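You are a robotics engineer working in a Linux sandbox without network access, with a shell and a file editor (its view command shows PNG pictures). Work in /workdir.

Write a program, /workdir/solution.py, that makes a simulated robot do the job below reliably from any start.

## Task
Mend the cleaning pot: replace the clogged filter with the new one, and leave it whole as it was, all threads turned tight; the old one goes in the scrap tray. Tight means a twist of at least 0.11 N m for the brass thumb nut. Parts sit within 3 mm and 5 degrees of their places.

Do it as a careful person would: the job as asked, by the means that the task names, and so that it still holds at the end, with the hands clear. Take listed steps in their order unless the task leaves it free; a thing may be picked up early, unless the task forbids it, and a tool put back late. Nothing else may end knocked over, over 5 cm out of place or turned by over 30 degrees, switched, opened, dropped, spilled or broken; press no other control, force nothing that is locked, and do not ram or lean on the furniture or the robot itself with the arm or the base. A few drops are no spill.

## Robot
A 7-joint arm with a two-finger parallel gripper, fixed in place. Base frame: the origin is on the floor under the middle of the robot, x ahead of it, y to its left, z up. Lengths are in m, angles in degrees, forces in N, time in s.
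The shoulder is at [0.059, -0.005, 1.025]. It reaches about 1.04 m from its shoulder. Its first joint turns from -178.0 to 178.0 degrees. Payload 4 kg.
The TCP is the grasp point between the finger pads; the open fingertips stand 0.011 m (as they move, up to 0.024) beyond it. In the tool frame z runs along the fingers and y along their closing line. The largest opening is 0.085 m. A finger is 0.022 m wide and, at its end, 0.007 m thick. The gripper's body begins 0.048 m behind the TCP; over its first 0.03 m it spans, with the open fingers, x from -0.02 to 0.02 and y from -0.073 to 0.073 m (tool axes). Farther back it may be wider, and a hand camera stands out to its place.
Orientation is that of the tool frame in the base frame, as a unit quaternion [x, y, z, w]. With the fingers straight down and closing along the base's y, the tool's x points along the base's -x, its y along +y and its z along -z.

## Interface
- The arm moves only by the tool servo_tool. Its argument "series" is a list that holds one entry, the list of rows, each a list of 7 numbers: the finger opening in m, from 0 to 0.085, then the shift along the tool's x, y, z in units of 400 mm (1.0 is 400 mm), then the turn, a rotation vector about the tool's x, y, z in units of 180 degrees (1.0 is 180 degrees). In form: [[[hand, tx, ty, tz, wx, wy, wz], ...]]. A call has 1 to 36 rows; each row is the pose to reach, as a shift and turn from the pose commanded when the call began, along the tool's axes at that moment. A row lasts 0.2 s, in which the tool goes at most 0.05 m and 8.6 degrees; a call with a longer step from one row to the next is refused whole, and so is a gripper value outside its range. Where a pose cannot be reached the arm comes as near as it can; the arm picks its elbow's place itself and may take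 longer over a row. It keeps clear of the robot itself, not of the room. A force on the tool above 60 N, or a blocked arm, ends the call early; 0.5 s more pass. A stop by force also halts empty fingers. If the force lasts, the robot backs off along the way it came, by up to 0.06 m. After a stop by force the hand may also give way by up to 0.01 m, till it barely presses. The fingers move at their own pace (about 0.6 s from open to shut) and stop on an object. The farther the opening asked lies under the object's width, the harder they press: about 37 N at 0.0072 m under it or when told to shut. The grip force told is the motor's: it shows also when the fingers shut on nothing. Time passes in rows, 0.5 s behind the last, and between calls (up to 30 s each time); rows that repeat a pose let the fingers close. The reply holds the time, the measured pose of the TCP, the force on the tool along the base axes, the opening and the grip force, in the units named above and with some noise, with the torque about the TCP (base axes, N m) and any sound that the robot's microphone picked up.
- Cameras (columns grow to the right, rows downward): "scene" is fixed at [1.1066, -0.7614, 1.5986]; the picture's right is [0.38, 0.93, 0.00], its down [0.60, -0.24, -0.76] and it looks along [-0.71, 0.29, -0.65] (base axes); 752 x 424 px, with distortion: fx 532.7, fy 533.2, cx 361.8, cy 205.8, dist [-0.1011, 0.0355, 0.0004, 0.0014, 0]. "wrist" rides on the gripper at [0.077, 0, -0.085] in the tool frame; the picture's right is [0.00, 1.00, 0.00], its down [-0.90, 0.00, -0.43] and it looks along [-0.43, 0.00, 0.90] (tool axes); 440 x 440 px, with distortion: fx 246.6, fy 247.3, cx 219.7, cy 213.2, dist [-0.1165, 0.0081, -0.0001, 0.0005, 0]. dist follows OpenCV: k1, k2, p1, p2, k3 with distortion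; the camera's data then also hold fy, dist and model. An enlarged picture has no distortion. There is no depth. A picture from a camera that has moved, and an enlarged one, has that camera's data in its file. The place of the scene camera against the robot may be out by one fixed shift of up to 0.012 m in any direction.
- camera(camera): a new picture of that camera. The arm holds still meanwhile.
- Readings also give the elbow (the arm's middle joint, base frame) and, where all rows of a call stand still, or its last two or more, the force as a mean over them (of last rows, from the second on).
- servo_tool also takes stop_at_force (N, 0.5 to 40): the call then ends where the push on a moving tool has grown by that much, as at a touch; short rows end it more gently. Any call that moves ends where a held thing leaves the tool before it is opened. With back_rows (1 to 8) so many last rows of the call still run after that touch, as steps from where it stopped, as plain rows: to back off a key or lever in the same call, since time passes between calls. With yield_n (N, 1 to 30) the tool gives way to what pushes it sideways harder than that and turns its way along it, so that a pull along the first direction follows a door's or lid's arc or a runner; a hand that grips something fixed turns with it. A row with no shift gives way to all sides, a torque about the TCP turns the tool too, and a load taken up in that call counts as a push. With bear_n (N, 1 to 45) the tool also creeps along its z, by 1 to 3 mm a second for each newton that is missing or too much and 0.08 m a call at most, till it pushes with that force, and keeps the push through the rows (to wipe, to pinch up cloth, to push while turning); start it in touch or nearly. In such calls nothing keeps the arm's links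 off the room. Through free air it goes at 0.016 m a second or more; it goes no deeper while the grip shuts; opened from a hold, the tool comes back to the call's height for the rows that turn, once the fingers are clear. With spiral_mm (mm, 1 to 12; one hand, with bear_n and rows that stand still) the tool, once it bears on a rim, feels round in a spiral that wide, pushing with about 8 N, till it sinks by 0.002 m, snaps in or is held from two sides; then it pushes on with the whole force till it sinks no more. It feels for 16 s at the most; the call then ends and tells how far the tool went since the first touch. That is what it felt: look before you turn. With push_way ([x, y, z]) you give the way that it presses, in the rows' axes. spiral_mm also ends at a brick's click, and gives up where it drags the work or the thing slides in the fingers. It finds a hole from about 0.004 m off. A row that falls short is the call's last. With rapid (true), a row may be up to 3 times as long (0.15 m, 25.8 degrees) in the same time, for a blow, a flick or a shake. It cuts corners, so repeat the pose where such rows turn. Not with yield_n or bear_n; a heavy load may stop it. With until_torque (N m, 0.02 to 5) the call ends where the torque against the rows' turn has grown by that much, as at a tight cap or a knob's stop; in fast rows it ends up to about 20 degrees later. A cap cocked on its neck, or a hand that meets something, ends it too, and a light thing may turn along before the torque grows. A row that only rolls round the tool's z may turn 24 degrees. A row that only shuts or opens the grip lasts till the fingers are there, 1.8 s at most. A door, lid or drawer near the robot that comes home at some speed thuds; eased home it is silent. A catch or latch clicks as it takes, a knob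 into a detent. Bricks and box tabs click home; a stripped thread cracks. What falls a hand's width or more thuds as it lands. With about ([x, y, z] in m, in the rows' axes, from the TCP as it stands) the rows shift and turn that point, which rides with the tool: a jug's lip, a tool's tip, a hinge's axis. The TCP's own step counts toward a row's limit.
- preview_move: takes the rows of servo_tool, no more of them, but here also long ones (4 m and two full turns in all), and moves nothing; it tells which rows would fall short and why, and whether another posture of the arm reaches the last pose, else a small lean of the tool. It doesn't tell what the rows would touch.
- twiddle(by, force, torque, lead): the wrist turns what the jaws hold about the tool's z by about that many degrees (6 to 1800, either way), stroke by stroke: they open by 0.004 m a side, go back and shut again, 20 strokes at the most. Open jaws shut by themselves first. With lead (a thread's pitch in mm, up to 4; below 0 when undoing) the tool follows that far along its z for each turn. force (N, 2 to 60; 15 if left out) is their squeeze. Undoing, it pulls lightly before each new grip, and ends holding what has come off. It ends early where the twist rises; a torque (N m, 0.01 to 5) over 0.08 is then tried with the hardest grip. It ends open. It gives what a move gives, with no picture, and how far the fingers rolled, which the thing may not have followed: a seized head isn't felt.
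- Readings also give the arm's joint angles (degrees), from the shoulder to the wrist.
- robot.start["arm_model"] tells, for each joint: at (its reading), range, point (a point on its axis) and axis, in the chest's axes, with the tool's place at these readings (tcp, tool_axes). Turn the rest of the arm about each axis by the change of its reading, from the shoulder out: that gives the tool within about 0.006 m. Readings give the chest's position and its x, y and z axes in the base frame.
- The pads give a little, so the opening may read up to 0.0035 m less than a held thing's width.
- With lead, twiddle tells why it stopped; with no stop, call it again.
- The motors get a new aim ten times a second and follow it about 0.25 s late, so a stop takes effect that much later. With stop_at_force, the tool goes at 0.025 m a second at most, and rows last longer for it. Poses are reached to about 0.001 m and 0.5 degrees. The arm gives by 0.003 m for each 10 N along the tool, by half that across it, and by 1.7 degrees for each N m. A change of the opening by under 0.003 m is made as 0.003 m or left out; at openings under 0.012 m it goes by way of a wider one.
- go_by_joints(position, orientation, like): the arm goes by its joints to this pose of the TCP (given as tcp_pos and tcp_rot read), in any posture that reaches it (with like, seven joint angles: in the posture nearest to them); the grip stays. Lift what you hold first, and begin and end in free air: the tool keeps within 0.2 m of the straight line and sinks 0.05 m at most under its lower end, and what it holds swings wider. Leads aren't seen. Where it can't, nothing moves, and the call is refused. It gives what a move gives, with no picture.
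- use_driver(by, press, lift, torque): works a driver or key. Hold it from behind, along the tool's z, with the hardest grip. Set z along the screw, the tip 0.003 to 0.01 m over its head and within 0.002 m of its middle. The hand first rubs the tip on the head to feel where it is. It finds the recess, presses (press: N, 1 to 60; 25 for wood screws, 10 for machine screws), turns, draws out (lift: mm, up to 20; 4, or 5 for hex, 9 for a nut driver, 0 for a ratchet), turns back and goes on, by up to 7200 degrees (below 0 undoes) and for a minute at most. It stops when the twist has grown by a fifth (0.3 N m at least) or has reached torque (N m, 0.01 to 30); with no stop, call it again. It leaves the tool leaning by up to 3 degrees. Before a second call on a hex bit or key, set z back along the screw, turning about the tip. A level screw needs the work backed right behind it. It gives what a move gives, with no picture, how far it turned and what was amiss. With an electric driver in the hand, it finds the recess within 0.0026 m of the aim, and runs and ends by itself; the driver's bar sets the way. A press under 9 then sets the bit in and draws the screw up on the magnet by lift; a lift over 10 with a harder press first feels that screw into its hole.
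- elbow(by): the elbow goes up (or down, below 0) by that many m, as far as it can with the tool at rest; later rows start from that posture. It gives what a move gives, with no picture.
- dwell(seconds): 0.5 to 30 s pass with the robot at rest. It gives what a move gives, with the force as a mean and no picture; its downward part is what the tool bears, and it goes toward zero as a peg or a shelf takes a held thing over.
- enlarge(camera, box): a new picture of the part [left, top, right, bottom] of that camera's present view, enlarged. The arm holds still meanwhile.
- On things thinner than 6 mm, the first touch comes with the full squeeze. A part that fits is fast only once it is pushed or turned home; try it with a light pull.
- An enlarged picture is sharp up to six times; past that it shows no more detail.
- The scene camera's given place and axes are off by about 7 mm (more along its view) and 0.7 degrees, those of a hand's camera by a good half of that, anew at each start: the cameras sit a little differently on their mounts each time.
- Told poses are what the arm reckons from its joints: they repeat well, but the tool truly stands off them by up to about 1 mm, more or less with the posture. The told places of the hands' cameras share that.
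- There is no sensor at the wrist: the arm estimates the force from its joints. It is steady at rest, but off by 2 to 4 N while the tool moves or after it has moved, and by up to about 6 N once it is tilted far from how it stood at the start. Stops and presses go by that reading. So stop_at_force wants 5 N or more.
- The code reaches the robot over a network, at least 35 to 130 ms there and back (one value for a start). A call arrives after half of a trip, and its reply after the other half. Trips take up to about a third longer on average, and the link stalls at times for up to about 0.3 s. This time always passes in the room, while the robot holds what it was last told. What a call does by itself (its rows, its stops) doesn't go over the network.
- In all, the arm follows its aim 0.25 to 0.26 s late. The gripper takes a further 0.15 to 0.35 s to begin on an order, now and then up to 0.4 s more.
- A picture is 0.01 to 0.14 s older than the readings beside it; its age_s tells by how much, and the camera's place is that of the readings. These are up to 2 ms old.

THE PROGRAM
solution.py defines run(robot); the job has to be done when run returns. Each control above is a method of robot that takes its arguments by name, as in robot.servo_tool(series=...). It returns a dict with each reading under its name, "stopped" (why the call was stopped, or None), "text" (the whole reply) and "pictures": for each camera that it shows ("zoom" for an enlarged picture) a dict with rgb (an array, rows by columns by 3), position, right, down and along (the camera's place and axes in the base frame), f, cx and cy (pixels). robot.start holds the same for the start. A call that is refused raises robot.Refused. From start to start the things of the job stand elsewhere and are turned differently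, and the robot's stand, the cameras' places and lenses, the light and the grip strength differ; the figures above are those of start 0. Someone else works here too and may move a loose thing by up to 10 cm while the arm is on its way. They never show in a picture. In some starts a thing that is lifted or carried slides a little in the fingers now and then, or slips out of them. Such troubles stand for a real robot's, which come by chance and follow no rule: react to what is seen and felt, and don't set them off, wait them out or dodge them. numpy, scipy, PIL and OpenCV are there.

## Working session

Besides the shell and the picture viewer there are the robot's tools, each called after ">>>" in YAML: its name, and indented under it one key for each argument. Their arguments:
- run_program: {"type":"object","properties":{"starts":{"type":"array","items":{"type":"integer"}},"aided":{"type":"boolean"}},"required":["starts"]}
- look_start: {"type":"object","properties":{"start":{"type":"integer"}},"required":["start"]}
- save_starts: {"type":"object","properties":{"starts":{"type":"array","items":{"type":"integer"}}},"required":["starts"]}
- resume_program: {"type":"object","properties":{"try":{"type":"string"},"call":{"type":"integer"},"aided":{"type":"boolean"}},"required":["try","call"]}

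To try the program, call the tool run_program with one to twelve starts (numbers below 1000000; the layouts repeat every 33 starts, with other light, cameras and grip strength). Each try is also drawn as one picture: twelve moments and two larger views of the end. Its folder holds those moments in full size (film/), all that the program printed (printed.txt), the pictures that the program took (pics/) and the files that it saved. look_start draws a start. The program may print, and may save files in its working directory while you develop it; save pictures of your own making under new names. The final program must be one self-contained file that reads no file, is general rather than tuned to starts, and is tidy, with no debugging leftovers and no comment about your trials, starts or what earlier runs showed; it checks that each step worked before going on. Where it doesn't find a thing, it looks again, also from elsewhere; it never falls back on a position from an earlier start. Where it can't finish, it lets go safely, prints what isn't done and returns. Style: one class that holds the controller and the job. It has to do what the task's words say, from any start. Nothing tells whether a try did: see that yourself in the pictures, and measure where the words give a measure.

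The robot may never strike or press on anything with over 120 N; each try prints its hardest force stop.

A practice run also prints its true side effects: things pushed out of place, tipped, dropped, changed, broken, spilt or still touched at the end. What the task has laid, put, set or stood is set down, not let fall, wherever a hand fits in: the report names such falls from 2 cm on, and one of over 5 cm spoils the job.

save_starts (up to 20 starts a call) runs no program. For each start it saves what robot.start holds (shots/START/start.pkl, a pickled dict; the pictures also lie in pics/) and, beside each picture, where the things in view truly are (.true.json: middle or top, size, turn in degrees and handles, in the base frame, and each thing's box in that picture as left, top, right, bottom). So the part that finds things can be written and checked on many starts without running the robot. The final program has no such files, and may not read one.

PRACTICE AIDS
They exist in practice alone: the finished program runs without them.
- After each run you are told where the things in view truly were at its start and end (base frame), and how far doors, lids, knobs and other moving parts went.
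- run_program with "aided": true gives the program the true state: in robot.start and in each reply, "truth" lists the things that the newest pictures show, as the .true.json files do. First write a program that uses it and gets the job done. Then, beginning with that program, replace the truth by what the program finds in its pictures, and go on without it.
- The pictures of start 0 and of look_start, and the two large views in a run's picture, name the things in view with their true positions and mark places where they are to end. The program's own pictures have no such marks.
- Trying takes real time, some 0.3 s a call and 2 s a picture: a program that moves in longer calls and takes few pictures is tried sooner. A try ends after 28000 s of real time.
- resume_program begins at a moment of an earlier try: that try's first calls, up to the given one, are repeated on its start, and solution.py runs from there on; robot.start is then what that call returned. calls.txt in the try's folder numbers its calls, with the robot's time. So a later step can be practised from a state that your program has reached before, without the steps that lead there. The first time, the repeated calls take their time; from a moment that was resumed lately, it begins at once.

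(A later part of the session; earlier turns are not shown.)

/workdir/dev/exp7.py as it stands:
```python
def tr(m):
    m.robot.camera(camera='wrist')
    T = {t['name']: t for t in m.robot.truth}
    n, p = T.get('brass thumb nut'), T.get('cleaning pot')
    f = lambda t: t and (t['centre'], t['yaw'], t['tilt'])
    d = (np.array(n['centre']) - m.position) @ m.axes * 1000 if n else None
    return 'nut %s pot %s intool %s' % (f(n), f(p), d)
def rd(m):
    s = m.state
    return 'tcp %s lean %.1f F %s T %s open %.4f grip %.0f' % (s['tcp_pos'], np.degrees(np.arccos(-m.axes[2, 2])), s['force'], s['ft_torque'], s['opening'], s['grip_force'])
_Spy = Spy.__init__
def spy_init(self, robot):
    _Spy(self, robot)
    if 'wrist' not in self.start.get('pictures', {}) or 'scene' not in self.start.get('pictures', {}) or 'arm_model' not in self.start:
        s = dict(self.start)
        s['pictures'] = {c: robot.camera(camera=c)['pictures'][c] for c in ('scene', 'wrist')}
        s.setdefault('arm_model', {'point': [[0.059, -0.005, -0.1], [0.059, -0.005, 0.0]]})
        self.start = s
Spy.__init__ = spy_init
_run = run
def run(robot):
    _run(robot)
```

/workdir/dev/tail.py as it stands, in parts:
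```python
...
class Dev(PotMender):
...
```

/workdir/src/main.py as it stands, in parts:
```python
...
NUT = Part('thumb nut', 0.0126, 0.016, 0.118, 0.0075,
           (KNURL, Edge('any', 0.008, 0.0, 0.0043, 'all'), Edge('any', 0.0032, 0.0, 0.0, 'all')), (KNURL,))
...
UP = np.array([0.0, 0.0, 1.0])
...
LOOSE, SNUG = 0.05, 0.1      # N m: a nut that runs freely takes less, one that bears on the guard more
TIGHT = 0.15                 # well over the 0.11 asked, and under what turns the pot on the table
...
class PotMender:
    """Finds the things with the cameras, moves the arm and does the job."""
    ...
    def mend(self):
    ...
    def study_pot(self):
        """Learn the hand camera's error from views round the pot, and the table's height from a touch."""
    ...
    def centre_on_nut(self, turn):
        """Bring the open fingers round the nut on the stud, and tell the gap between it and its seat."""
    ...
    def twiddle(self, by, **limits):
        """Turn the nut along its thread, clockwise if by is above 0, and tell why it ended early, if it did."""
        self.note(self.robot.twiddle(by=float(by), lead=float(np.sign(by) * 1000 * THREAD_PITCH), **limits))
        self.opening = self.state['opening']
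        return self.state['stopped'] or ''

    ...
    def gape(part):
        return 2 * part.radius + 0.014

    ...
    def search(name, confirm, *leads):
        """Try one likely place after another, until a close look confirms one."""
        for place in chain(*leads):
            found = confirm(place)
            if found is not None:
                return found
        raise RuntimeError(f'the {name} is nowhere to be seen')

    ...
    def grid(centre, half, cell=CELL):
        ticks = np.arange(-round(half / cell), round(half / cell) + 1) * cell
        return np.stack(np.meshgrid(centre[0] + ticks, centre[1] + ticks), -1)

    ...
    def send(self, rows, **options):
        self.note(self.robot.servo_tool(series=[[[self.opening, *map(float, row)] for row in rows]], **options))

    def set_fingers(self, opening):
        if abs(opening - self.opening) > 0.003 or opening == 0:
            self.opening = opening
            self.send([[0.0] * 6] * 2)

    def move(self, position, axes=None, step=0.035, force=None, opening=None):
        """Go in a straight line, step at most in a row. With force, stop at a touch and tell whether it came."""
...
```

>>> run_program:
  starts: [63,64,65,66,67,68,69,70,71,72,73,74]
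  aided: false

```text
start 63: the program ran to its end; ended at 698 s after 268 calls; force stops 0; side effects: none; picture: runs/038_start63/film.png
truly, at the start (base frame, m): cleaning pot middle [0.26, -0.46, 0.803], turned 167.0 degrees; new filter middle [0.41, -0.535, 0.753], turned -86.0 degrees; blue filter guard middle [0.257, -0.459, 0.843], turned 167.0 degrees; brass thumb nut middle [0.257, -0.459, 0.866], turned 167.0 degrees; scrap tray top [0.114, -0.538, 0.744], turned 166.0 degrees
truly, at the end (base frame, m): cleaning pot middle [0.26, -0.46, 0.803], turned 176.0 degrees; new filter middle [0.257, -0.46, 0.841], turned -99.0 degrees; blue filter guard middle [0.257, -0.46, 0.843], turned 177.0 degrees; brass thumb nut middle [0.257, -0.46, 0.866], turned 141.0 degrees; clogged filter middle [0.117, -0.535, 0.757], turned 160.0 degrees; scrap tray top [0.114, -0.538, 0.744], turned 166.0 degrees; scrap tray middle [0.114, -0.538, 0.749], turned 166.0 degrees
The pot is mended and the clogged filter lies in the scrap tray.

start 64: the program ran to its end; ended at 734 s after 301 calls; force stops 0; side effects: none; picture: runs/038_start64/film.png
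truly, at the start (base frame, m): cleaning pot middle [0.289, -0.521, 0.803], turned -157.0 degrees; new filter middle [0.417, -0.543, 0.753], turned -102.0 degrees; blue filter guard middle [0.285, -0.523, 0.843], turned -157.0 degrees; brass thumb nut middle [0.285, -0.523, 0.866], turned -157.0 degrees; scrap tray top [0.122, -0.519, 0.744], turned -173.0 degrees
truly, at the end (base frame, m): cleaning pot middle [0.288, -0.521, 0.803], turned -158.0 degrees; new filter middle [0.285, -0.522, 0.841], turned -104.0 degrees; blue filter guard middle [0.285, -0.522, 0.843], turned -170.0 degrees; brass thumb nut middle [0.285, -0.522, 0.866], turned -8.0 degrees; clogged filter middle [0.127, -0.524, 0.757], turned 158.0 degrees; scrap tray top [0.122, -0.519, 0.744], turned -173.0 degrees; scrap tray middle [0.122, -0.519, 0.749], turned -173.0 degrees
The pot is mended and the clogged filter lies in the scrap tray.

start 65: the program ran to its end; ended at 707 s after 279 calls; force stops 0; side effects: none; picture: runs/038_start65/film.png
truly, at the start (base frame, m): cleaning pot middle [0.301, -0.59, 0.803], turned -163.0 degrees; new filter middle [0.328, -0.698, 0.753], turned -98.0 degrees; blue filter guard middle [0.298, -0.591, 0.843], turned -163.0 degrees; brass thumb nut middle [0.298, -0.591, 0.866], turned -163.0 degrees; scrap tray top [0.025, -0.644, 0.744], turned -172.0 degrees
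truly, at the end (base frame, m): cleaning pot middle [0.302, -0.589, 0.803], turned -164.0 degrees; new filter middle [0.298, -0.59, 0.841], turned -103.0 degrees; blue filter guard middle [0.298, -0.59, 0.843], turned -165.0 degrees; brass thumb nut middle [0.298, -0.59, 0.866], turned 170.0 degrees; clogged filter middle [0.018, -0.65, 0.757], turned 169.0 degrees; scrap tray top [0.025, -0.644, 0.744], turned -172.0 degrees; scrap tray middle [0.025, -0.644, 0.749], turned -172.0 degrees
The pot is mended and the clogged filter lies in the scrap tray.

start 66: the program ran to its end; ended at 753 s after 301 calls; force stops 0; side effects: none; picture: runs/038_start66/film.png
truly, at the start (base frame, m): cleaning pot middle [0.335, -0.637, 0.803], turned -129.0 degrees; new filter middle [0.464, -0.644, 0.753], turned -75.0 degrees; blue filter guard middle [0.333, -0.64, 0.843], turned -129.0 degrees; brass thumb nut middle [0.333, -0.64, 0.866], turned -129.0 degrees; scrap tray top [0.171, -0.611, 0.744], turned 172.0 degrees; scrap tray middle [0.171, -0.611, 0.749], turned 172.0 degrees
truly, at the end (base frame, m): cleaning pot middle [0.335, -0.637, 0.803], turned -130.0 degrees; new filter middle [0.333, -0.64, 0.841], turned -60.0 degrees; blue filter guard middle [0.333, -0.64, 0.843], turned -138.0 degrees; brass thumb nut middle [0.333, -0.64, 0.866], turned -147.0 degrees; clogged filter middle [0.175, -0.614, 0.757], turned -142.0 degrees; scrap tray top [0.171, -0.611, 0.744], turned 172.0 degrees; scrap tray middle [0.171, -0.611, 0.749], turned 172.0 degrees
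Setback (fit the new filter): the new filter slipped out of the fingers
Setback (fit the new filter): the new filter slipped out of the fingers
The pot is mended and the clogged filter lies in the scrap tray.

start 67: the program ran to its end; ended at 711 s after 295 calls; force stops 0; side effects: none; picture: runs/038_start67/film.png
truly, at the start (base frame, m): cleaning pot middle [0.29, -0.44, 0.803], turned -173.0 degrees; new filter middle [0.401, -0.489, 0.753], turned -83.0 degrees; blue filter guard middle [0.287, -0.44, 0.843], turned -173.0 degrees; brass thumb nut middle [0.287, -0.44, 0.866], turned -173.0 degrees; clogged filter middle [0.287, -0.44, 0.841], turned -173.0 degrees; scrap tray top [0.121, -0.494, 0.744], turned -178.0 degrees; scrap tray middle [0.121, -0.494, 0.749], turned -178.0 degrees
truly, at the end (base frame, m): cleaning pot middle [0.29, -0.44, 0.803], turned -173.0 degrees; new filter middle [0.286, -0.44, 0.841], turned -76.0 degrees; blue filter guard middle [0.286, -0.44, 0.843], turned -172.0 degrees; brass thumb nut middle [0.287, -0.44, 0.866], turned 175.0 degrees; clogged filter middle [0.113, -0.49, 0.757], turned 166.0 degrees; scrap tray top [0.121, -0.494, 0.744], turned -178.0 degrees; scrap tray middle [0.121, -0.494, 0.749], turned -178.0 degrees
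Setback (fit the new filter): the new filter is no longer where it was
The pot is mended and the clogged filter lies in the scrap tray.

start 68: the program ran to its end; ended at 820 s after 345 calls; force stops 0; side effects: none; picture: runs/038_start68/film.png
truly, at the start (base frame, m): cleaning pot middle [0.374, -0.55, 0.803], turned -175.0 degrees; new filter middle [0.378, -0.633, 0.753], turned -79.0 degrees; blue filter guard middle [0.371, -0.55, 0.843], turned -175.0 degrees; brass thumb nut middle [0.371, -0.55, 0.866], turned -175.0 degrees; scrap tray top [0.093, -0.604, 0.744], turned 169.0 degrees; scrap tray middle [0.093, -0.604, 0.749], turned 169.0 degrees
truly, at the end (base frame, m): cleaning pot middle [0.375, -0.55, 0.803], turned -176.0 degrees; new filter middle [0.372, -0.55, 0.841], turned -72.0 degrees; blue filter guard middle [0.372, -0.551, 0.843], turned -175.0 degrees; brass thumb nut middle [0.371, -0.55, 0.866], turned 177.0 degrees; clogged filter middle [0.085, -0.607, 0.757], turned 162.0 degrees; scrap tray top [0.093, -0.604, 0.744], turned 169.0 degrees; scrap tray middle [0.093, -0.604, 0.749], turned 169.0 degrees
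Setback (screw the thumb nut tight): the nut does not bear the full twist
The pot is mended and the clogged filter lies in the scrap tray.

start 69: the program ran to its end; ended at 765 s after 328 calls; force stops 0; side effects: none; picture: runs/038_start69/film.png
truly, at the start (base frame, m): cleaning pot middle [0.156, -0.368, 0.803], turned 131.0 degrees; new filter middle [0.311, -0.539, 0.753], turned -97.0 degrees; blue filter guard middle [0.153, -0.366, 0.843], turned 131.0 degrees; brass thumb nut middle [0.153, -0.366, 0.866], turned 131.0 degrees; scrap tray top [0.021, -0.528, 0.744], turned -174.0 degrees; scrap tray middle [0.021, -0.528, 0.749], turned -174.0 degrees
truly, at the end (base frame, m): cleaning pot middle [0.156, -0.368, 0.803], turned 130.0 degrees; new filter middle [0.154, -0.365, 0.841], turned -110.0 degrees; blue filter guard middle [0.154, -0.365, 0.843], turned -78.0 degrees; brass thumb nut middle [0.154, -0.365, 0.866], turned -68.0 degrees; clogged filter middle [0.013, -0.524, 0.757], turned 118.0 degrees; scrap tray top [0.021, -0.528, 0.744], turned -174.0 degrees; scrap tray middle [0.021, -0.528, 0.749], turned -174.0 degrees
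Setback (take the guard off): the guard slipped out of the fingers
Setback (put the clogged filter in the scrap tray): the clogged filter slipped out of the fingers
The pot is mended and the clogged filter lies in the scrap tray.

start 70: the program ran to its end; ended at 765 s after 301 calls; force stops 0; side effects: none; picture: runs/038_start70/film.png
truly, at the start (base frame, m): cleaning pot middle [0.28, -0.663, 0.803], turned 164.0 degrees; new filter middle [0.375, -0.584, 0.753], turned -92.0 degrees; blue filter guard middle [0.276, -0.662, 0.843], turned 164.0 degrees; brass thumb nut middle [0.276, -0.662, 0.866], turned 164.0 degrees; scrap tray top [0.068, -0.587, 0.744], turned -168.0 degrees; scrap tray middle [0.068, -0.587, 0.749], turned -168.0 degrees
truly, at the end (base frame, m): cleaning pot middle [0.281, -0.664, 0.803], turned 163.0 degrees; new filter middle [0.277, -0.663, 0.841], turned -111.0 degrees; blue filter guard middle [0.277, -0.663, 0.843], turned 163.0 degrees; brass thumb nut middle [0.278, -0.663, 0.866], turned 18.0 degrees; clogged filter middle [0.061, -0.585, 0.757], turned 147.0 degrees; scrap tray top [0.068, -0.587, 0.744], turned -168.0 degrees; scrap tray middle [0.068, -0.587, 0.749], turned -168.0 degrees
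Setback (screw the thumb nut tight): the thumb nut is no longer where it was
The pot is mended and the clogged filter lies in the scrap tray.

start 71: the program ran to its end; ended at 765 s after 297 calls; force stops 0; side effects: none; picture: runs/038_start71/film.png
truly, at the start (base frame, m): cleaning pot middle [0.154, -0.651, 0.803], turned 149.0 degrees; new filter middle [0.344, -0.641, 0.753], turned -99.0 degrees; blue filter guard middle [0.151, -0.65, 0.843], turned 149.0 degrees; brass thumb nut middle [0.151, -0.65, 0.866], turned 149.0 degrees; scrap tray top [0.015, -0.638, 0.744], turned 180.0 degrees; scrap tray middle [0.015, -0.638, 0.749], turned 180.0 degrees
truly, at the end (base frame, m): cleaning pot middle [0.154, -0.651, 0.803], turned 148.0 degrees; new filter middle [0.152, -0.65, 0.841], turned -118.0 degrees; blue filter guard middle [0.152, -0.65, 0.843], turned 143.0 degrees; brass thumb nut middle [0.151, -0.649, 0.866], turned 133.0 degrees; clogged filter middle [0.006, -0.633, 0.757], turned 119.0 degrees; scrap tray top [0.015, -0.638, 0.744], turned -180.0 degrees; scrap tray middle [0.015, -0.638, 0.749], turned -180.0 degrees
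The pot is mended and the clogged filter lies in the scrap tray.

start 72: the program ran to its end; ended at 726 s after 289 calls; force stops 0; side effects: none; picture: runs/038_start72/film.png
truly, at the start (base frame, m): cleaning pot middle [0.282, -0.546, 0.803], turned 180.0 degrees; new filter middle [0.429, -0.655, 0.753], turned -95.0 degrees; blue filter guard middle [0.279, -0.546, 0.843], turned 180.0 degrees; brass thumb nut middle [0.279, -0.546, 0.866], turned 180.0 degrees; scrap tray top [0.12, -0.596, 0.744], turned -174.0 degrees
truly, at the end (base frame, m): cleaning pot middle [0.282, -0.546, 0.803], turned 179.0 degrees; new filter middle [0.279, -0.546, 0.841], turned -104.0 degrees; blue filter guard middle [0.279, -0.546, 0.843], turned 179.0 degrees; brass thumb nut middle [0.278, -0.546, 0.866], turned 21.0 degrees; clogged filter middle [0.112, -0.593, 0.757], turned 165.0 degrees; scrap tray top [0.12, -0.596, 0.744], turned -174.0 degrees; scrap tray middle [0.12, -0.596, 0.749], turned -174.0 degrees
The pot is mended and the clogged filter lies in the scrap tray.

start 73: the program ran to its end; ended at 705 s after 291 calls; force stops 0; side effects: none; picture: runs/038_start73/film.png
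truly, at the start (base frame, m): cleaning pot middle [0.174, -0.594, 0.803], turned -159.0 degrees; new filter middle [0.317, -0.643, 0.753], turned -70.0 degrees; blue filter guard middle [0.17, -0.596, 0.843], turned -159.0 degrees; brass thumb nut middle [0.17, -0.596, 0.866], turned -159.0 degrees; clogged filter middle [0.17, -0.596, 0.841], turned -159.0 degrees; scrap tray top [0.01, -0.62, 0.744], turned 161.0 degrees; scrap tray middle [0.01, -0.62, 0.749], turned 161.0 degrees
truly, at the end (base frame, m): cleaning pot middle [0.173, -0.593, 0.803], turned -150.0 degrees; new filter middle [0.169, -0.595, 0.841], turned -76.0 degrees; blue filter guard middle [0.169, -0.595, 0.843], turned -152.0 degrees; brass thumb nut middle [0.17, -0.595, 0.866], turned -171.0 degrees; clogged filter middle [0.012, -0.618, 0.757], turned -165.0 degrees; scrap tray top [0.01, -0.62, 0.744], turned 161.0 degrees; scrap tray middle [0.01, -0.62, 0.749], turned 161.0 degrees
Setback (fit the new filter): the new filter is no longer where it was
The pot is mended and the clogged filter lies in the scrap tray.

start 74: the program ran to its end; ended at 718 s after 277 calls; force stops 0; side effects: none; picture: runs/038_start74/film.png
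truly, at the start (base frame, m): cleaning pot middle [0.293, -0.647, 0.803], turned 134.0 degrees; new filter middle [0.433, -0.565, 0.753], turned -61.0 degrees; blue filter guard middle [0.291, -0.644, 0.843], turned 134.0 degrees; brass thumb nut middle [0.291, -0.644, 0.866], turned 134.0 degrees; clogged filter middle [0.291, -0.644, 0.841], turned 134.0 degrees; scrap tray top [0.141, -0.555, 0.744], turned 163.0 degrees; scrap tray middle [0.141, -0.555, 0.749], turned 163.0 degrees
truly, at the end (base frame, m): cleaning pot middle [0.296, -0.646, 0.803], turned 128.0 degrees; new filter middle [0.294, -0.643, 0.841], turned -59.0 degrees; blue filter guard middle [0.294, -0.643, 0.843], turned 128.0 degrees; brass thumb nut middle [0.294, -0.643, 0.866], turned 96.0 degrees; clogged filter middle [0.144, -0.552, 0.757], turned 123.0 degrees; scrap tray top [0.141, -0.555, 0.744], turned 163.0 degrees; scrap tray middle [0.141, -0.555, 0.749], turned 163.0 degrees
Setback (fit the new filter): the new filter is no longer where it was
The pot is mended and the clogged filter lies in the scrap tray.
```

```bash
cd /workdir; grep twiddle runs/038_start68/calls.txt | tr '\n' ';'; tail -3 runs/038_start68/calls.txt; for s in 63 64 65 66 67 69 70 71 72 73 74; do echo; echo -n "$s: "; grep twiddle runs/038_start$s/calls.txt | awk '{printf "%s@%s ", $1, $2}'; done; echo; grep -h -E "^ *[0-9.]+ X" runs/02[0-8]*/log.txt 2>/dev/null | grep -E "past" | head -50 | cut -c1-160
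```

```text
50 139.7 s twiddle;59 212.0 s twiddle;69 282.1 s twiddle;215 494.1 s twiddle;225 554.7 s twiddle;234 614.4 s twiddle;241 662.3 s twiddle;258 682.8 s twiddle;273 702.5 s twiddle;286 720.2 s twiddle;298 737.5 s twiddle;306 753.8 s twiddle;320 778.5 s twiddle;332 795.7 s twiddle;343 818.1 s twiddle;343 818.1 s twiddle
344 819.1 s servo_tool
345 820.3 s servo_tool

63: 49@135.6 59@207.9 66@281.4 220@501.7 227@560.7 236@620.9 243@660.2 266@696.0 
64: 51@138.3 61@211.7 71@269.2 255@542.4 264@602.2 273@661.9 282@702.7 299@731.5 
65: 59@150.2 67@220.9 77@291.9 228@506.9 238@567.2 248@627.9 256@676.2 277@704.7 
66: 52@139.1 59@208.6 69@278.0 272@561.1 275@622.3 280@684.8 283@725.3 299@750.8 
67: 57@143.4 65@213.3 74@282.8 247@518.4 258@579.4 265@637.8 275@679.4 293@708.5 
69: 50@133.8 57@202.9 71@261.4 278@567.0 287@626.6 295@685.5 305@718.9 312@738.6 326@762.6 
70: 50@131.5 60@205.2 70@277.8 77@298.6 267@569.9 272@632.1 276@693.6 280@734.9 299@762.4 
71: 50@133.4 60@206.2 68@274.6 224@502.8 228@564.4 233@626.0 237@667.5 257@690.3 272@716.4 284@739.8 295@762.1 
72: 49@131.5 56@201.4 63@273.0 74@298.2 232@517.0 240@576.2 247@634.8 256@675.7 273@699.1 287@724.0 
73: 52@134.1 60@204.9 68@279.0 242@511.2 249@569.3 258@628.5 268@670.2 289@702.4 
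74: 51@133.3 61@205.9 68@273.4 237@520.1 241@581.4 247@644.1 251@668.7 261@691.6 275@715.4 
 715.5 X begin past 0 pot -175 clock: 715.5
 721.6 X shut past 0 pot -175 22.0
 724.7 X rolled past 10 pot -175 []
 743.2 X tw12 the twist at the wrist rose to the torque asked for 1.0 past 7 pot -175 []
 755.9 X tw140 the twist at the wrist rose to the torque asked for 0.0 past 8 pot -175 []
 761.1 X shut past 8 pot -175 21.1
 764.2 X rolled past 10 pot -175 []
 780.8 X tw12  12.0 past 7 pot -175 []
 793.5 X tw140 the twist at the wrist rose to the torque asked for 0.0 past 7 pot -175 []
 796.2 X shut past 7 pot -175 21.1
 799.3 X rolled past 17 pot -176 []
 816.6 X tw12 the twist at the wrist rose to the torque asked for 0.0 past 18 pot -176 []
 830.1 X tw140 the twist at the wrist rose to the torque asked for 0.0 past 18 pot -176 []
 835.3 X shut past 18 pot -176 22.4
 838.4 X rolled past 18 pot -177 []
 853.7 X tw12 the twist at the wrist rose to the torque asked for 1.0 past 18 pot -177 []
 869.6 X tw140 the twist at the wrist rose to the torque asked for 0.0 past 19 pot -177 []
 874.8 X shut past 19 pot -177 21.1
 877.9 X rolled past 19 pot -178 []
 893.1 X tw12 the twist at the wrist rose to the torque asked for 0.0 past 20 pot -179 []
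 910.0 X tw140 the twist at the wrist rose to the torque asked for 0.0 past 19 pot 179 []
```

```bash
cd /workdir && cat > dev/j9.py <<'EOF'
def rel(m):
    m.robot.camera(camera='wrist')
    T = {t['name']: t for t in m.robot.truth}
    n, p = T['brass thumb nut'], T['cleaning pot']
    r = (p['yaw'] - n['yaw'])
    if not hasattr(m, 'r0'): m.r0 = r
    return 'past %.0f pot %.0f' % ((r - m.r0 + 180) % 360 - 180, p['yaw'])
def tighten(m):
    m.centre_on_nut(0)
    m.p('X before', rel(m))
    m.set_fingers(0.0)
    m.move(m.position - 0.002 * UP)
    m.p('X shut', rel(m), m.state['grip_force'], m.state['ft_torque'])
    m.send([[0, 0, 0, 0, 0, turn / 180] for turn in range(2, 18, 2)])
    m.p('X rolled', rel(m), m.state['ft_torque'])
    m.set_fingers(m.gape(NUT))
    m.p('X open', rel(m))
    m.centre_on_nut(0)
    r = PotMender.twiddle(m, 12, torque=TIGHT); m.p('X tw12', r[:9], m.state.get('fingers rolled'), m.state.get('strokes'), rel(m))
    return 'twist' in r
Dev.tighten = tighten
def job(m):
    m.mend()
    m.centre_on_nut(0)
    m.p('X end', rel(m))
    for t in (0.09, 0.11, 0.13, 0.15, 0.18):
        m.centre_on_nut(0)
        r = PotMender.twiddle(m, -12, torque=t); m.p('X undo', t, r[:9], m.state.get('fingers rolled'), m.state.get('strokes'), rel(m))
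EOF
cat src/main.py dev/tail.py dev/exp7.py dev/j9.py > solution.py; python -m py_compile solution.py
```

```text
(no output)
```

>>> run_program:
  starts: [68,71,72,63]
  aided: true

```text
start 68: the program ran to its end; ended at 801 s after 355 calls; force stops 0; side effects: none; picture: runs/039_start68/film.png
truly, at the start (base frame, m): cleaning pot middle [0.374, -0.55, 0.803], turned -175.0 degrees; new filter middle [0.378, -0.633, 0.753], turned -79.0 degrees; blue filter guard middle [0.371, -0.55, 0.843], turned -175.0 degrees; brass thumb nut middle [0.371, -0.55, 0.866], turned -175.0 degrees; scrap tray top [0.093, -0.604, 0.744], turned 169.0 degrees; scrap tray middle [0.093, -0.604, 0.749], turned 169.0 degrees
truly, at the end (base frame, m): cleaning pot middle [0.375, -0.55, 0.803], turned -176.0 degrees; new filter middle [0.371, -0.55, 0.841], turned -75.0 degrees; blue filter guard middle [0.371, -0.551, 0.843], turned -175.0 degrees; brass thumb nut middle [0.371, -0.55, 0.866], turned 84.0 degrees; clogged filter middle [0.097, -0.606, 0.757], turned 164.0 degrees; scrap tray top [0.093, -0.604, 0.744], turned 169.0 degrees; scrap tray middle [0.093, -0.604, 0.749], turned 169.0 degrees
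The pot is mended and the clogged filter lies in the scrap tray.

start 71: the program ran to its end; ended at 746 s after 311 calls; force stops 0; side effects: none; picture: runs/039_start71/film.png
truly, at the start (base frame, m): cleaning pot middle [0.154, -0.651, 0.803], turned 149.0 degrees; new filter middle [0.344, -0.641, 0.753], turned -99.0 degrees; blue filter guard middle [0.151, -0.65, 0.843], turned 149.0 degrees; brass thumb nut middle [0.151, -0.65, 0.866], turned 149.0 degrees; scrap tray top [0.015, -0.638, 0.744], turned 180.0 degrees; scrap tray middle [0.015, -0.638, 0.749], turned 180.0 degrees
truly, at the end (base frame, m): cleaning pot middle [0.155, -0.652, 0.803], turned 148.0 degrees; new filter middle [0.152, -0.65, 0.841], turned -117.0 degrees; blue filter guard middle [0.152, -0.65, 0.843], turned 146.0 degrees; brass thumb nut middle [0.152, -0.65, 0.866], turned -179.0 degrees; clogged filter middle [0.009, -0.635, 0.757], turned 126.0 degrees; scrap tray top [0.015, -0.638, 0.744], turned -180.0 degrees; scrap tray middle [0.015, -0.638, 0.749], turned -180.0 degrees
The pot is mended and the clogged filter lies in the scrap tray.

start 72: the program ran to its end; ended at 808 s after 332 calls; force stops 0; side effects: none; picture: runs/039_start72/film.png
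truly, at the start (base frame, m): cleaning pot middle [0.282, -0.546, 0.803], turned 180.0 degrees; new filter middle [0.429, -0.655, 0.753], turned -95.0 degrees; blue filter guard middle [0.279, -0.546, 0.843], turned 180.0 degrees; brass thumb nut middle [0.279, -0.546, 0.866], turned 180.0 degrees; scrap tray top [0.12, -0.596, 0.744], turned -174.0 degrees
truly, at the end (base frame, m): cleaning pot middle [0.282, -0.546, 0.803], turned 180.0 degrees; new filter middle [0.278, -0.546, 0.841], turned -104.0 degrees; blue filter guard middle [0.278, -0.546, 0.843], turned -174.0 degrees; brass thumb nut middle [0.278, -0.546, 0.866], turned 19.0 degrees; clogged filter middle [0.113, -0.593, 0.757], turned 167.0 degrees; scrap tray top [0.12, -0.596, 0.744], turned -174.0 degrees; scrap tray middle [0.12, -0.596, 0.749], turned -174.0 degrees
The pot is mended and the clogged filter lies in the scrap tray.

start 63: the program ran to its end; ended at 773 s after 321 calls; force stops 0; side effects: none; picture: runs/039_start63/film.png
truly, at the start (base frame, m): cleaning pot middle [0.26, -0.46, 0.803], turned 167.0 degrees; new filter middle [0.41, -0.535, 0.753], turned -86.0 degrees; blue filter guard middle [0.257, -0.459, 0.843], turned 167.0 degrees; brass thumb nut middle [0.257, -0.459, 0.866], turned 167.0 degrees; scrap tray top [0.114, -0.538, 0.744], turned 166.0 degrees
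truly, at the end (base frame, m): cleaning pot middle [0.259, -0.461, 0.803], turned 159.0 degrees; new filter middle [0.256, -0.46, 0.841], turned -105.0 degrees; blue filter guard middle [0.256, -0.46, 0.843], turned 160.0 degrees; brass thumb nut middle [0.256, -0.46, 0.866], turned 131.0 degrees; clogged filter middle [0.117, -0.536, 0.757], turned 147.0 degrees; scrap tray top [0.114, -0.538, 0.744], turned 166.0 degrees; scrap tray middle [0.114, -0.538, 0.749], turned 166.0 degrees
The pot is mended and the clogged filter lies in the scrap tray.
```

```bash
cd /workdir; n=$(ls -d runs/* | tail -1 | cut -c6-8); for r in runs/${n}_*; do echo == $r; grep -E " X |Setback|Error" $r/log.txt | cut -c1-190; done
```

```text
== runs/039_start63
 660.6 X before past 0 pot 166
 663.2 X shut past 0 pot 166 42.3 [0.06, 0.05, 0.13]
 665.6 X rolled past 10 pot 166 [0.16, 0.15, 0.25]
 667.1 X open past 10 pot 166
 682.8 X tw12 the twist 0.0 2 past 15 pot 166
 694.3 X end past 15 pot 166
 707.9 X undo 0.09 the twist -1.0 2 past 16 pot 165
 723.9 X undo 0.11 the twist -1.0 2 past 17 pot 163
 740.1 X undo 0.13 the twist -1.0 2 past 16 pot 161
 756.8 X undo 0.15 the twist -1.0 2 past 15 pot 159
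 772.8 X undo 0.18 the twist -1.0 2 past 14 pot 159
== runs/039_start68
 685.9 X before past 0 pot -175
 688.3 X shut past 0 pot -175 26.2 [0.11, 0.75, -0.06]
 690.6 X rolled past 6 pot -175 [-0.11, 0.16, 0.03]
 692.0 X open past 6 pot -175
 700.3 X tw12  12.0 1 past 6 pot -175
 705.7 X before past 6 pot -175
 708.2 X shut past 6 pot -175 25.5 [-0.08, 0.63, -0.15]
 710.5 X rolled past 6 pot -175 [-0.32, 0.3, 0.05]
 712.0 X open past 6 pot -175
 721.0 X tw12  12.0 1 past 6 pot -175
 724.1 X before past 6 pot -175
 726.4 X shut past 7 pot -175 25.9 [-0.04, 0.46, -0.21]
 728.6 X rolled past 7 pot -175 [-0.12, 0.36, 0.04]
 729.9 X open past 7 pot -175
 744.2 X tw12 the twist 1.0 2 past 5 pot -175
 754.6 X end past 5 pot -175
 767.6 X undo 0.09 the twist 0.0 2 past 0 pot -175
 775.8 X undo 0.11  -12.0 1 past -12 pot -175
 783.6 X undo 0.13  -12.0 1 past -24 pot -175
 792.8 X undo 0.15  -12.0 1 past -36 pot -176
 800.8 X undo 0.18  -12.0 1 past -50 pot -176
== runs/039_start71
 667.5 X before past 0 pot 148
 669.8 X shut past 0 pot 148 24.9 [0.17, 0.1, -0.09]
 672.0 X rolled past 6 pot 148 [-0.15, 0.15, 0.14]
 673.7 X open past 6 pot 148
 689.7 X tw12 the twist 1.0 2 past 3 pot 148
 701.2 X end past 3 pot 148
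 714.2 X undo 0.09 the twist -1.0 2 past 0 pot 148
 722.1 X undo 0.11  -12.0 1 past -12 pot 148
 730.4 X undo 0.13  -12.0 1 past -24 pot 148
 738.0 X undo 0.15  -12.0 1 past -36 pot 148
 745.5 X undo 0.18  -12.0 1 past -48 pot 148
== runs/039_start72
 690.2 X before past 0 pot -180
 692.5 X shut past 0 pot -180 24.9 [-0.14, -0.3, 0.05]
 694.8 X rolled past 7 pot -180 [0.2, 0.03, 0.22]
 696.3 X open past 7 pot -180
 704.7 X tw12  12.0 1 past 7 pot -180
 705.9 X before past 7 pot -180
 708.4 X shut past 7 pot -180 24.9 [-0.09, 0.02, 0.15]
 710.7 X rolled past 14 pot 180 [-0.2, 0.0, 0.12]
 712.2 X open past 14 pot 180
 727.7 X tw12 the twist 1.0 2 past 14 pot 180
 737.6 X end past 14 pot 180
 751.9 X undo 0.09 the twist -1.0 2 past 15 pot 180
 766.8 X undo 0.11 the twist -1.0 2 past 14 pot 180
 779.9 X undo 0.13 the twist -1.0 2 past 13 pot 180
 795.1 X undo 0.15 the twist -1.0 2 past 12 pot 180
 808.3 X undo 0.18 the twist -1.0 2 past 10 pot 180
```

```bash
cd /workdir && cat > dev/j10.py <<'EOF'
def rel(m):
    m.robot.camera(camera='wrist')
    T = {t['name']: t for t in m.robot.truth}
    n, p = T['brass thumb nut'], T['cleaning pot']
    r = (p['yaw'] - n['yaw'])
    if not hasattr(m, 'r0'): m.r0 = r
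    return (r - m.r0 + 180) % 360 - 180, p['yaw']
def tz(m): return np.mean([m.robot.dwell(seconds=0.5)['ft_torque'][2] for _ in range(4)])
def turn(m, by, step=2): m.send([[0, 0, 0, 0, 0, t / 180] for t in np.linspace(0, by, int(abs(by) / step) + 1)[1:]])
def job(m):
    m.study_pot(); m.centre_on_nut(0); rel(m)
    m.p('X truth', [t for t in m.robot.truth if 'nut' in t['name']])
    for k in range(2):
        m.centre_on_nut(0); m.set_fingers(0.0); m.move(m.position - 0.002 * UP)
        m.p('X shut', rel(m), '%.3f' % tz(m), m.state['grip_force'])
        for j in range(14):
            turn(m, -3, 3); m.p('X ccw', rel(m), '%.3f' % tz(m))
        for j in range(22):
            turn(m, 3, 3); m.p('X cw', rel(m), '%.3f' % tz(m))
        m.set_fingers(m.gape(NUT)); m.p('X open', rel(m), '%.3f' % tz(m))
    for k in range(3):
        m.centre_on_nut(0); PotMender.twiddle(m, -70 - 5 * k, force=45); m.p('X undone', rel(m))
        m.centre_on_nut(0); r = PotMender.twiddle(m, 200, torque=SNUG); m.p('X snug', r[:9], rel(m))
        for j in range(2):
            m.centre_on_nut(0); m.set_fingers(0.0); m.move(m.position - 0.002 * UP); turn(m, 16); m.set_fingers(m.gape(NUT)); m.p('X roll', rel(m))
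            m.centre_on_nut(0); r = PotMender.twiddle(m, 12, torque=TIGHT); m.p('X check', r[:9], rel(m))
EOF
cat src/main.py dev/tail.py dev/exp7.py dev/j10.py > solution.py; python -m py_compile solution.py
```

```text
(no output)
```

>>> run_program:
  starts: [68,71,72,63,51,59]
  aided: true

```text
start 68: the program ran to its end; ended at 708 s after 628 calls; force stops 0; side effects: none; picture: runs/040_start68/film.png
truly, at the start (base frame, m): cleaning pot middle [0.374, -0.55, 0.803], turned -175.0 degrees; new filter middle [0.378, -0.633, 0.753], turned -79.0 degrees; blue filter guard middle [0.371, -0.55, 0.843], turned -175.0 degrees; brass thumb nut middle [0.371, -0.55, 0.866], turned -175.0 degrees; scrap tray top [0.093, -0.604, 0.744], turned 169.0 degrees; scrap tray middle [0.093, -0.604, 0.749], turned 169.0 degrees
truly, at the end (base frame, m): cleaning pot middle [0.378, -0.548, 0.803], turned 178.0 degrees; new filter middle [0.378, -0.633, 0.753], turned -79.0 degrees; blue filter guard middle [0.374, -0.548, 0.843], turned 178.0 degrees; brass thumb nut middle [0.374, -0.548, 0.866], turned 157.0 degrees; clogged filter middle [0.375, -0.548, 0.841], turned 178.0 degrees; scrap tray top [0.093, -0.604, 0.744], turned 169.0 degrees; scrap tray middle [0.093, -0.604, 0.749], turned 169.0 degrees

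start 71: the program ran to its end; ended at 710 s after 642 calls; force stops 0; side effects: none; picture: runs/040_start71/film.png
truly, at the start (base frame, m): cleaning pot middle [0.154, -0.651, 0.803], turned 149.0 degrees; new filter middle [0.344, -0.641, 0.753], turned -99.0 degrees; blue filter guard middle [0.151, -0.65, 0.843], turned 149.0 degrees; brass thumb nut middle [0.151, -0.65, 0.866], turned 149.0 degrees; scrap tray top [0.015, -0.638, 0.744], turned 180.0 degrees; scrap tray middle [0.015, -0.638, 0.749], turned 180.0 degrees
truly, at the end (base frame, m): cleaning pot middle [0.156, -0.643, 0.803], turned -117.0 degrees; new filter middle [0.344, -0.641, 0.753], turned -99.0 degrees; blue filter guard middle [0.155, -0.646, 0.843], turned -117.0 degrees; brass thumb nut middle [0.155, -0.646, 0.866], turned -142.0 degrees; clogged filter middle [0.155, -0.646, 0.841], turned -117.0 degrees; scrap tray top [0.015, -0.638, 0.744], turned 180.0 degrees; scrap tray middle [0.015, -0.638, 0.749], turned 180.0 degrees

start 72: the program ran to its end; ended at 726 s after 641 calls; force stops 0; side effects: none; picture: runs/040_start72/film.png
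truly, at the start (base frame, m): cleaning pot middle [0.282, -0.546, 0.803], turned 180.0 degrees; new filter middle [0.429, -0.655, 0.753], turned -95.0 degrees; blue filter guard middle [0.279, -0.546, 0.843], turned 180.0 degrees; brass thumb nut middle [0.279, -0.546, 0.866], turned 180.0 degrees; scrap tray top [0.12, -0.596, 0.744], turned -174.0 degrees
truly, at the end (base frame, m): cleaning pot middle [0.28, -0.546, 0.803], turned 179.0 degrees; new filter middle [0.429, -0.655, 0.753], turned -95.0 degrees; blue filter guard middle [0.277, -0.546, 0.843], turned 179.0 degrees; brass thumb nut middle [0.277, -0.546, 0.866], turned 167.0 degrees; clogged filter middle [0.277, -0.546, 0.841], turned 179.0 degrees; scrap tray top [0.12, -0.596, 0.744], turned -174.0 degrees; scrap tray middle [0.12, -0.596, 0.749], turned -174.0 degrees

start 63: the program ran to its end; ended at 739 s after 635 calls; force stops 0; side effects: none; picture: runs/040_start63/film.png
truly, at the start (base frame, m): cleaning pot middle [0.26, -0.46, 0.803], turned 167.0 degrees; new filter middle [0.41, -0.535, 0.753], turned -86.0 degrees; blue filter guard middle [0.257, -0.459, 0.843], turned 167.0 degrees; brass thumb nut middle [0.257, -0.459, 0.866], turned 167.0 degrees; scrap tray top [0.114, -0.538, 0.744], turned 166.0 degrees
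truly, at the end (base frame, m): cleaning pot middle [0.249, -0.46, 0.803], turned -45.0 degrees; new filter middle [0.41, -0.535, 0.753], turned -86.0 degrees; blue filter guard middle [0.251, -0.463, 0.843], turned -46.0 degrees; brass thumb nut middle [0.251, -0.463, 0.866], turned -76.0 degrees; clogged filter middle [0.252, -0.463, 0.841], turned -45.0 degrees; scrap tray top [0.114, -0.538, 0.744], turned 166.0 degrees; scrap tray middle [0.114, -0.538, 0.749], turned 166.0 degrees

start 51: the program ran to its end; ended at 693 s after 633 calls; force stops 0; side effects: none; picture: runs/040_start51/film.png
truly, at the start (base frame, m): cleaning pot middle [0.195, -0.684, 0.803], turned 166.0 degrees; new filter middle [0.375, -0.62, 0.753], turned -79.0 degrees; blue filter guard middle [0.192, -0.683, 0.843], turned 166.0 degrees; brass thumb nut middle [0.192, -0.683, 0.866], turned 166.0 degrees; scrap tray top [0.065, -0.638, 0.744], turned 180.0 degrees
truly, at the end (base frame, m): cleaning pot middle [0.197, -0.68, 0.803], turned -173.0 degrees; new filter middle [0.375, -0.62, 0.753], turned -79.0 degrees; blue filter guard middle [0.194, -0.68, 0.843], turned -174.0 degrees; brass thumb nut middle [0.194, -0.68, 0.866], turned 165.0 degrees; clogged filter middle [0.194, -0.68, 0.841], turned -173.0 degrees; scrap tray top [0.065, -0.638, 0.744], turned 180.0 degrees; scrap tray middle [0.065, -0.638, 0.749], turned 180.0 degrees

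start 59: the program ran to its end; ended at 706 s after 653 calls; force stops 0; side effects: none; picture: runs/040_start59/film.png
truly, at the start (base frame, m): cleaning pot middle [0.311, -0.598, 0.803], turned 177.0 degrees; new filter middle [0.438, -0.543, 0.753], turned -78.0 degrees; blue filter guard middle [0.307, -0.597, 0.843], turned 177.0 degrees; brass thumb nut middle [0.307, -0.597, 0.866], turned 177.0 degrees; scrap tray top [0.12, -0.525, 0.744], turned -168.0 degrees; scrap tray middle [0.12, -0.525, 0.749], turned -168.0 degrees
truly, at the end (base frame, m): cleaning pot middle [0.31, -0.598, 0.803], turned 178.0 degrees; new filter middle [0.438, -0.543, 0.753], turned -78.0 degrees; blue filter guard middle [0.306, -0.598, 0.843], turned 178.0 degrees; brass thumb nut middle [0.306, -0.598, 0.866], turned 156.0 degrees; clogged filter middle [0.306, -0.598, 0.841], turned 178.0 degrees; scrap tray top [0.12, -0.525, 0.744], turned -168.0 degrees; scrap tray middle [0.12, -0.525, 0.749], turned -168.0 degrees
```

```bash
cd /workdir; n=$(ls -d runs/* | tail -1 | cut -c6-8); cat > dev/tq.py <<'EOF'
import sys, glob, re, numpy as np
import matplotlib; matplotlib.use('Agg'); import matplotlib.pyplot as plt
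rs = sorted(glob.glob(f'runs/{sys.argv[1]}_*')); fig, ax = plt.subplots(2, 3, figsize=(16, 9))
for a, r in zip(ax.flat, rs):
    L = open(r + '/log.txt').read()
    for tag, c in (('ccw', 'b'), ('cw', 'r')):
        d = np.array([[float(x) for x in m] for m in re.findall(r'X %s \(([-\d.]+), ([-\d.]+)\) ([-\d.]+)' % tag, L)])
        a.plot(d[:, 0], d[:, 2], c + '.-', lw=0.5)
    a.set_title(r + ' grip ' + re.search(r'X shut .* ([\d.]+)\n', L).group(1)); a.grid()
plt.savefig('pics/tq.png')
EOF
python dev/tq.py $n; for r in runs/${n}_*; do echo == $r; grep -E " X (shut|open|undone|snug|roll|check)|Setback|Error" $r/log.txt | cut -c10-60 | tr '\n' ';'; echo; done; grep -h "X truth" runs/${n}_start68/log.txt
```

```text
== runs/040_start51
shut (0.0, 166.0) 0.070 23.0;open (14.0, 166.0) -0.025;shut (14.0, 166.0) -0.060 22.7;open (23.0, 165.0) -0.190;undone (-17.0, 166.0);snug the twist (11.0, 166.0);roll (15.0, 166.0);check the twist (20.0, 165.0);roll (21.0, 165.0);check the twist (22.0, 166.0);undone (-54.0, 166.0);snug the twist (6.0, 166.0);roll (10.0, 166.0);check the twist (17.0, 166.0);roll (19.0, 165.0);check the twist (20.0, 164.0);undone (-37.0, -173.0);snug the twist (4.0, -173.0);roll (14.0, -173.0);check the twist (14.0, -173.0);roll (22.0, -173.0);check the twist (22.0, -173.0);
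== runs/040_start59
shut (0.0, 177.0) -0.010 29.6;open (13.0, 176.0) 0.155;shut (13.0, 176.0) 0.025 30.1;open (30.0, 173.0) 0.152;undone (-13.0, -179.0);snug the twist (13.0, -179.0);roll (18.0, -179.0);check the twist (21.0, -180.0);roll (26.0, 177.0);check the twist (25.0, 177.0);undone (-48.0, -178.0);snug the twist (8.0, -178.0);roll (14.0, -178.0);check the twist (20.0, -178.0);roll (23.0, -178.0);check the twist (22.0, 179.0);undone (-58.0, 179.0);snug the twist (2.0, 179.0);roll (11.0, 179.0);check the twist (19.0, 179.0);roll (25.0, 179.0);check the twist (22.0, 178.0);
== runs/040_start63
shut (0.0, 166.0) 0.215 41.8;open (28.0, 166.0) 0.087;shut (28.0, 166.0) 0.240 41.5;open (34.0, 158.0) 0.033;undone (27.0, -141.0);snug the twist (28.0, -144.0);roll (31.0, -147.0);check the twist (31.0, -149.0);roll (31.0, -153.0);check the twist (31.0, -152.0);undone (30.0, -101.0);snug the twist (29.0, -108.0);roll (30.0, -112.0);check the twist (29.0, -114.0);roll (31.0, -120.0);check the twist (30.0, -120.0);undone (29.0, -38.0);snug the twist (29.0, -34.0);roll (29.0, -36.0);check the twist (29.0, -36.0);roll (30.0, -41.0);check the twist (31.0, -45.0);
== runs/040_start68
shut (0.0, -175.0) -0.217 25.6;open (14.0, -175.0) -0.065;shut (14.0, -175.0) 0.017 25.6;open (23.0, -176.0) -0.037;undone (-16.0, -174.0);snug the twist (12.0, -174.0);roll (13.0, -174.0);check the twist (18.0, -174.0);roll (21.0, -175.0);check the twist (20.0, -176.0);undone (-55.0, -176.0);snug the twist (3.0, -179.0);roll (10.0, -179.0);check the twist (17.0, -180.0);roll (22.0, -180.0);check the twist (21.0, 179.0);undone (-33.0, 179.0);snug the twist (5.0, 179.0);roll (14.0, 179.0);check the twist (14.0, 179.0);roll (22.0, 179.0);check the twist (21.0, 178.0);
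== runs/040_start71
shut (0.0, 149.0) -0.035 24.9;open (25.0, 148.0) -0.015;shut (25.0, 148.0) 0.025 24.8;open (28.0, 146.0) -0.078;undone (27.0, 179.0);snug the twist (27.0, 179.0);roll (27.0, 179.0);check the twist (28.0, 179.0);roll (28.0, 178.0);check the twist (28.0, 178.0);undone (27.0, -147.0);snug the twist (27.0, -147.0);roll (27.0, -147.0);check the twist (27.0, -147.0);roll (27.0, -147.0);check the twist (27.0, -147.0);undone (25.0, -117.0);snug the twist (24.0, -117.0);roll (25.0, -117.0);check the twist (25.0, -117.0);roll (25.0, -117.0);check the twist (25.0, -117.0);
== runs/040_start72
shut (0.0, 180.0) 0.083 25.3;open (16.0, 180.0) 0.033;shut (16.0, 180.0) -0.053 24.4;open (22.0, 179.0) 0.078;undone (-46.0, -180.0);snug the twist (13.0, 180.0);roll (14.0, 180.0);check the twist (14.0, 180.0);roll (15.0, 180.0);check the twist (15.0, 180.0);undone (-52.0, 180.0);snug the twist (6.0, 180.0);roll (19.0, 180.0);check the twist (19.0, 179.0);roll (20.0, 179.0);check the twist (21.0, 179.0);undone (-56.0, 179.0);snug the twist (5.0, 179.0);roll (9.0, 179.0);check  (9.0, 179.0);roll (10.0, 179.0);check  (12.0, 179.0);
  44.2 X truth [{'name': 'brass thumb nut', 'centre': [0.371, -0.55, 0.866], 'size': [0.026, 0.026, 0.016], 'yaw': -175.0, 'tilt': 0, 'foot_top_z': [0.858, 0.874]}]Traceback (most recent call last):
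  File "/workdir/dev/tq.py", line 2, in <module>
    import matplotlib; matplotlib.use('Agg'); import matplotlib.pyplot as plt
    ^^^^^^^^^^^^^^^^^
ModuleNotFoundError: No module named 'matplotlib'
```

```bash
cd /workdir && cat > dev/tq.py <<'EOF'
import sys, glob, re, numpy as np, cv2
rs = sorted(glob.glob(f'runs/{sys.argv[1]}_*')); ims = []; A = {'cw': [], 'ccw': []}
X = lambda a: int(250 + a * 5.5); Y = lambda t: int(210 - t * 400)
for r in rs:
    L = open(r + '/log.txt').read(); im = np.full((420, 500, 3), 255, np.uint8)
    for a in range(-40, 41, 10): cv2.line(im, (X(a), 0), (X(a), 420), (220,) * 3); cv2.putText(im, str(a), (X(a), 415), 0, 0.4, (0, 0, 0))
    for t in np.arange(-0.4, 0.5, 0.1): cv2.line(im, (0, Y(t)), (500, Y(t)), (220,) * 3); cv2.putText(im, '%.1f' % t, (0, Y(t)), 0, 0.4, (0, 0, 0))
    for tag, c in (('ccw', (255, 0, 0)), ('cw', (0, 0, 255))):
        d = np.array([[float(x) for x in m] for m in re.findall(r'X %s \(([-\d.]+), ([-\d.]+)\) ([-\d.]+)' % tag, L)])
        for a, _, t in d: cv2.circle(im, (X(a), Y(t)), 3, c, -1)
        A[tag].append(d)
    cv2.putText(im, r + ' grip ' + re.search(r'X shut .* ([\d.]+)\n', L).group(1), (30, 15), 0, 0.5, (0, 0, 0)); ims.append(im)
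cv2.imwrite('pics/tq.png', np.vstack([np.hstack(ims[:3]), np.hstack(ims[3:])]))
for tag in A:
    d = np.vstack(A[tag]); print(tag)
    for lo in range(-40, 36, 4):
        k = (d[:, 0] >= lo) & (d[:, 0] < lo + 4)
        if k.any(): print('  %d..%d n %d mean %.3f se %.3f' % (lo, lo + 3, k.sum(), d[k, 2].mean(), d[k, 2].std() / np.sqrt(k.sum())))
EOF
python dev/tq.py 040
```

```text
cw
  -40..-37 n 7 mean -0.012 se 0.031
  -36..-33 n 8 mean 0.026 se 0.026
  -32..-29 n 8 mean -0.021 se 0.034
  -28..-25 n 10 mean -0.011 se 0.022
  -24..-21 n 7 mean -0.007 se 0.042
  -20..-17 n 11 mean -0.023 se 0.028
  -16..-13 n 15 mean -0.005 se 0.032
  -12..-9 n 14 mean -0.003 se 0.025
  -8..-5 n 13 mean 0.002 se 0.016
  -4..-1 n 19 mean 0.023 se 0.011
  0..3 n 15 mean -0.001 se 0.017
  4..7 n 18 mean 0.036 se 0.018
  8..11 n 23 mean 0.073 se 0.016
  12..15 n 14 mean 0.046 se 0.020
  16..19 n 16 mean 0.067 se 0.023
  20..23 n 29 mean 0.057 se 0.019
  24..27 n 19 mean 0.053 se 0.027
  28..31 n 11 mean 0.164 se 0.031
  32..35 n 6 mean 0.226 se 0.027
ccw
  -40..-37 n 8 mean -0.035 se 0.031
  -36..-33 n 7 mean 0.003 se 0.029
  -32..-29 n 8 mean 0.022 se 0.014
  -28..-25 n 7 mean 0.014 se 0.030
  -24..-21 n 13 mean 0.009 se 0.024
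  -20..-17 n 13 mean -0.001 se 0.021
  -16..-13 n 12 mean 0.005 se 0.027
  -12..-9 n 17 mean 0.034 se 0.025
  -8..-5 n 11 mean 0.010 se 0.027
  -4..-1 n 15 mean -0.070 se 0.018
  0..3 n 9 mean -0.048 se 0.018
  4..7 n 7 mean -0.017 se 0.030
  8..11 n 9 mean -0.030 se 0.027
  12..15 n 10 mean -0.053 se 0.026
  16..19 n 5 mean 0.058 se 0.040
  20..23 n 3 mean 0.014 se 0.051
  24..27 n 5 mean -0.094 se 0.031
  28..31 n 4 mean 0.060 se 0.044
```

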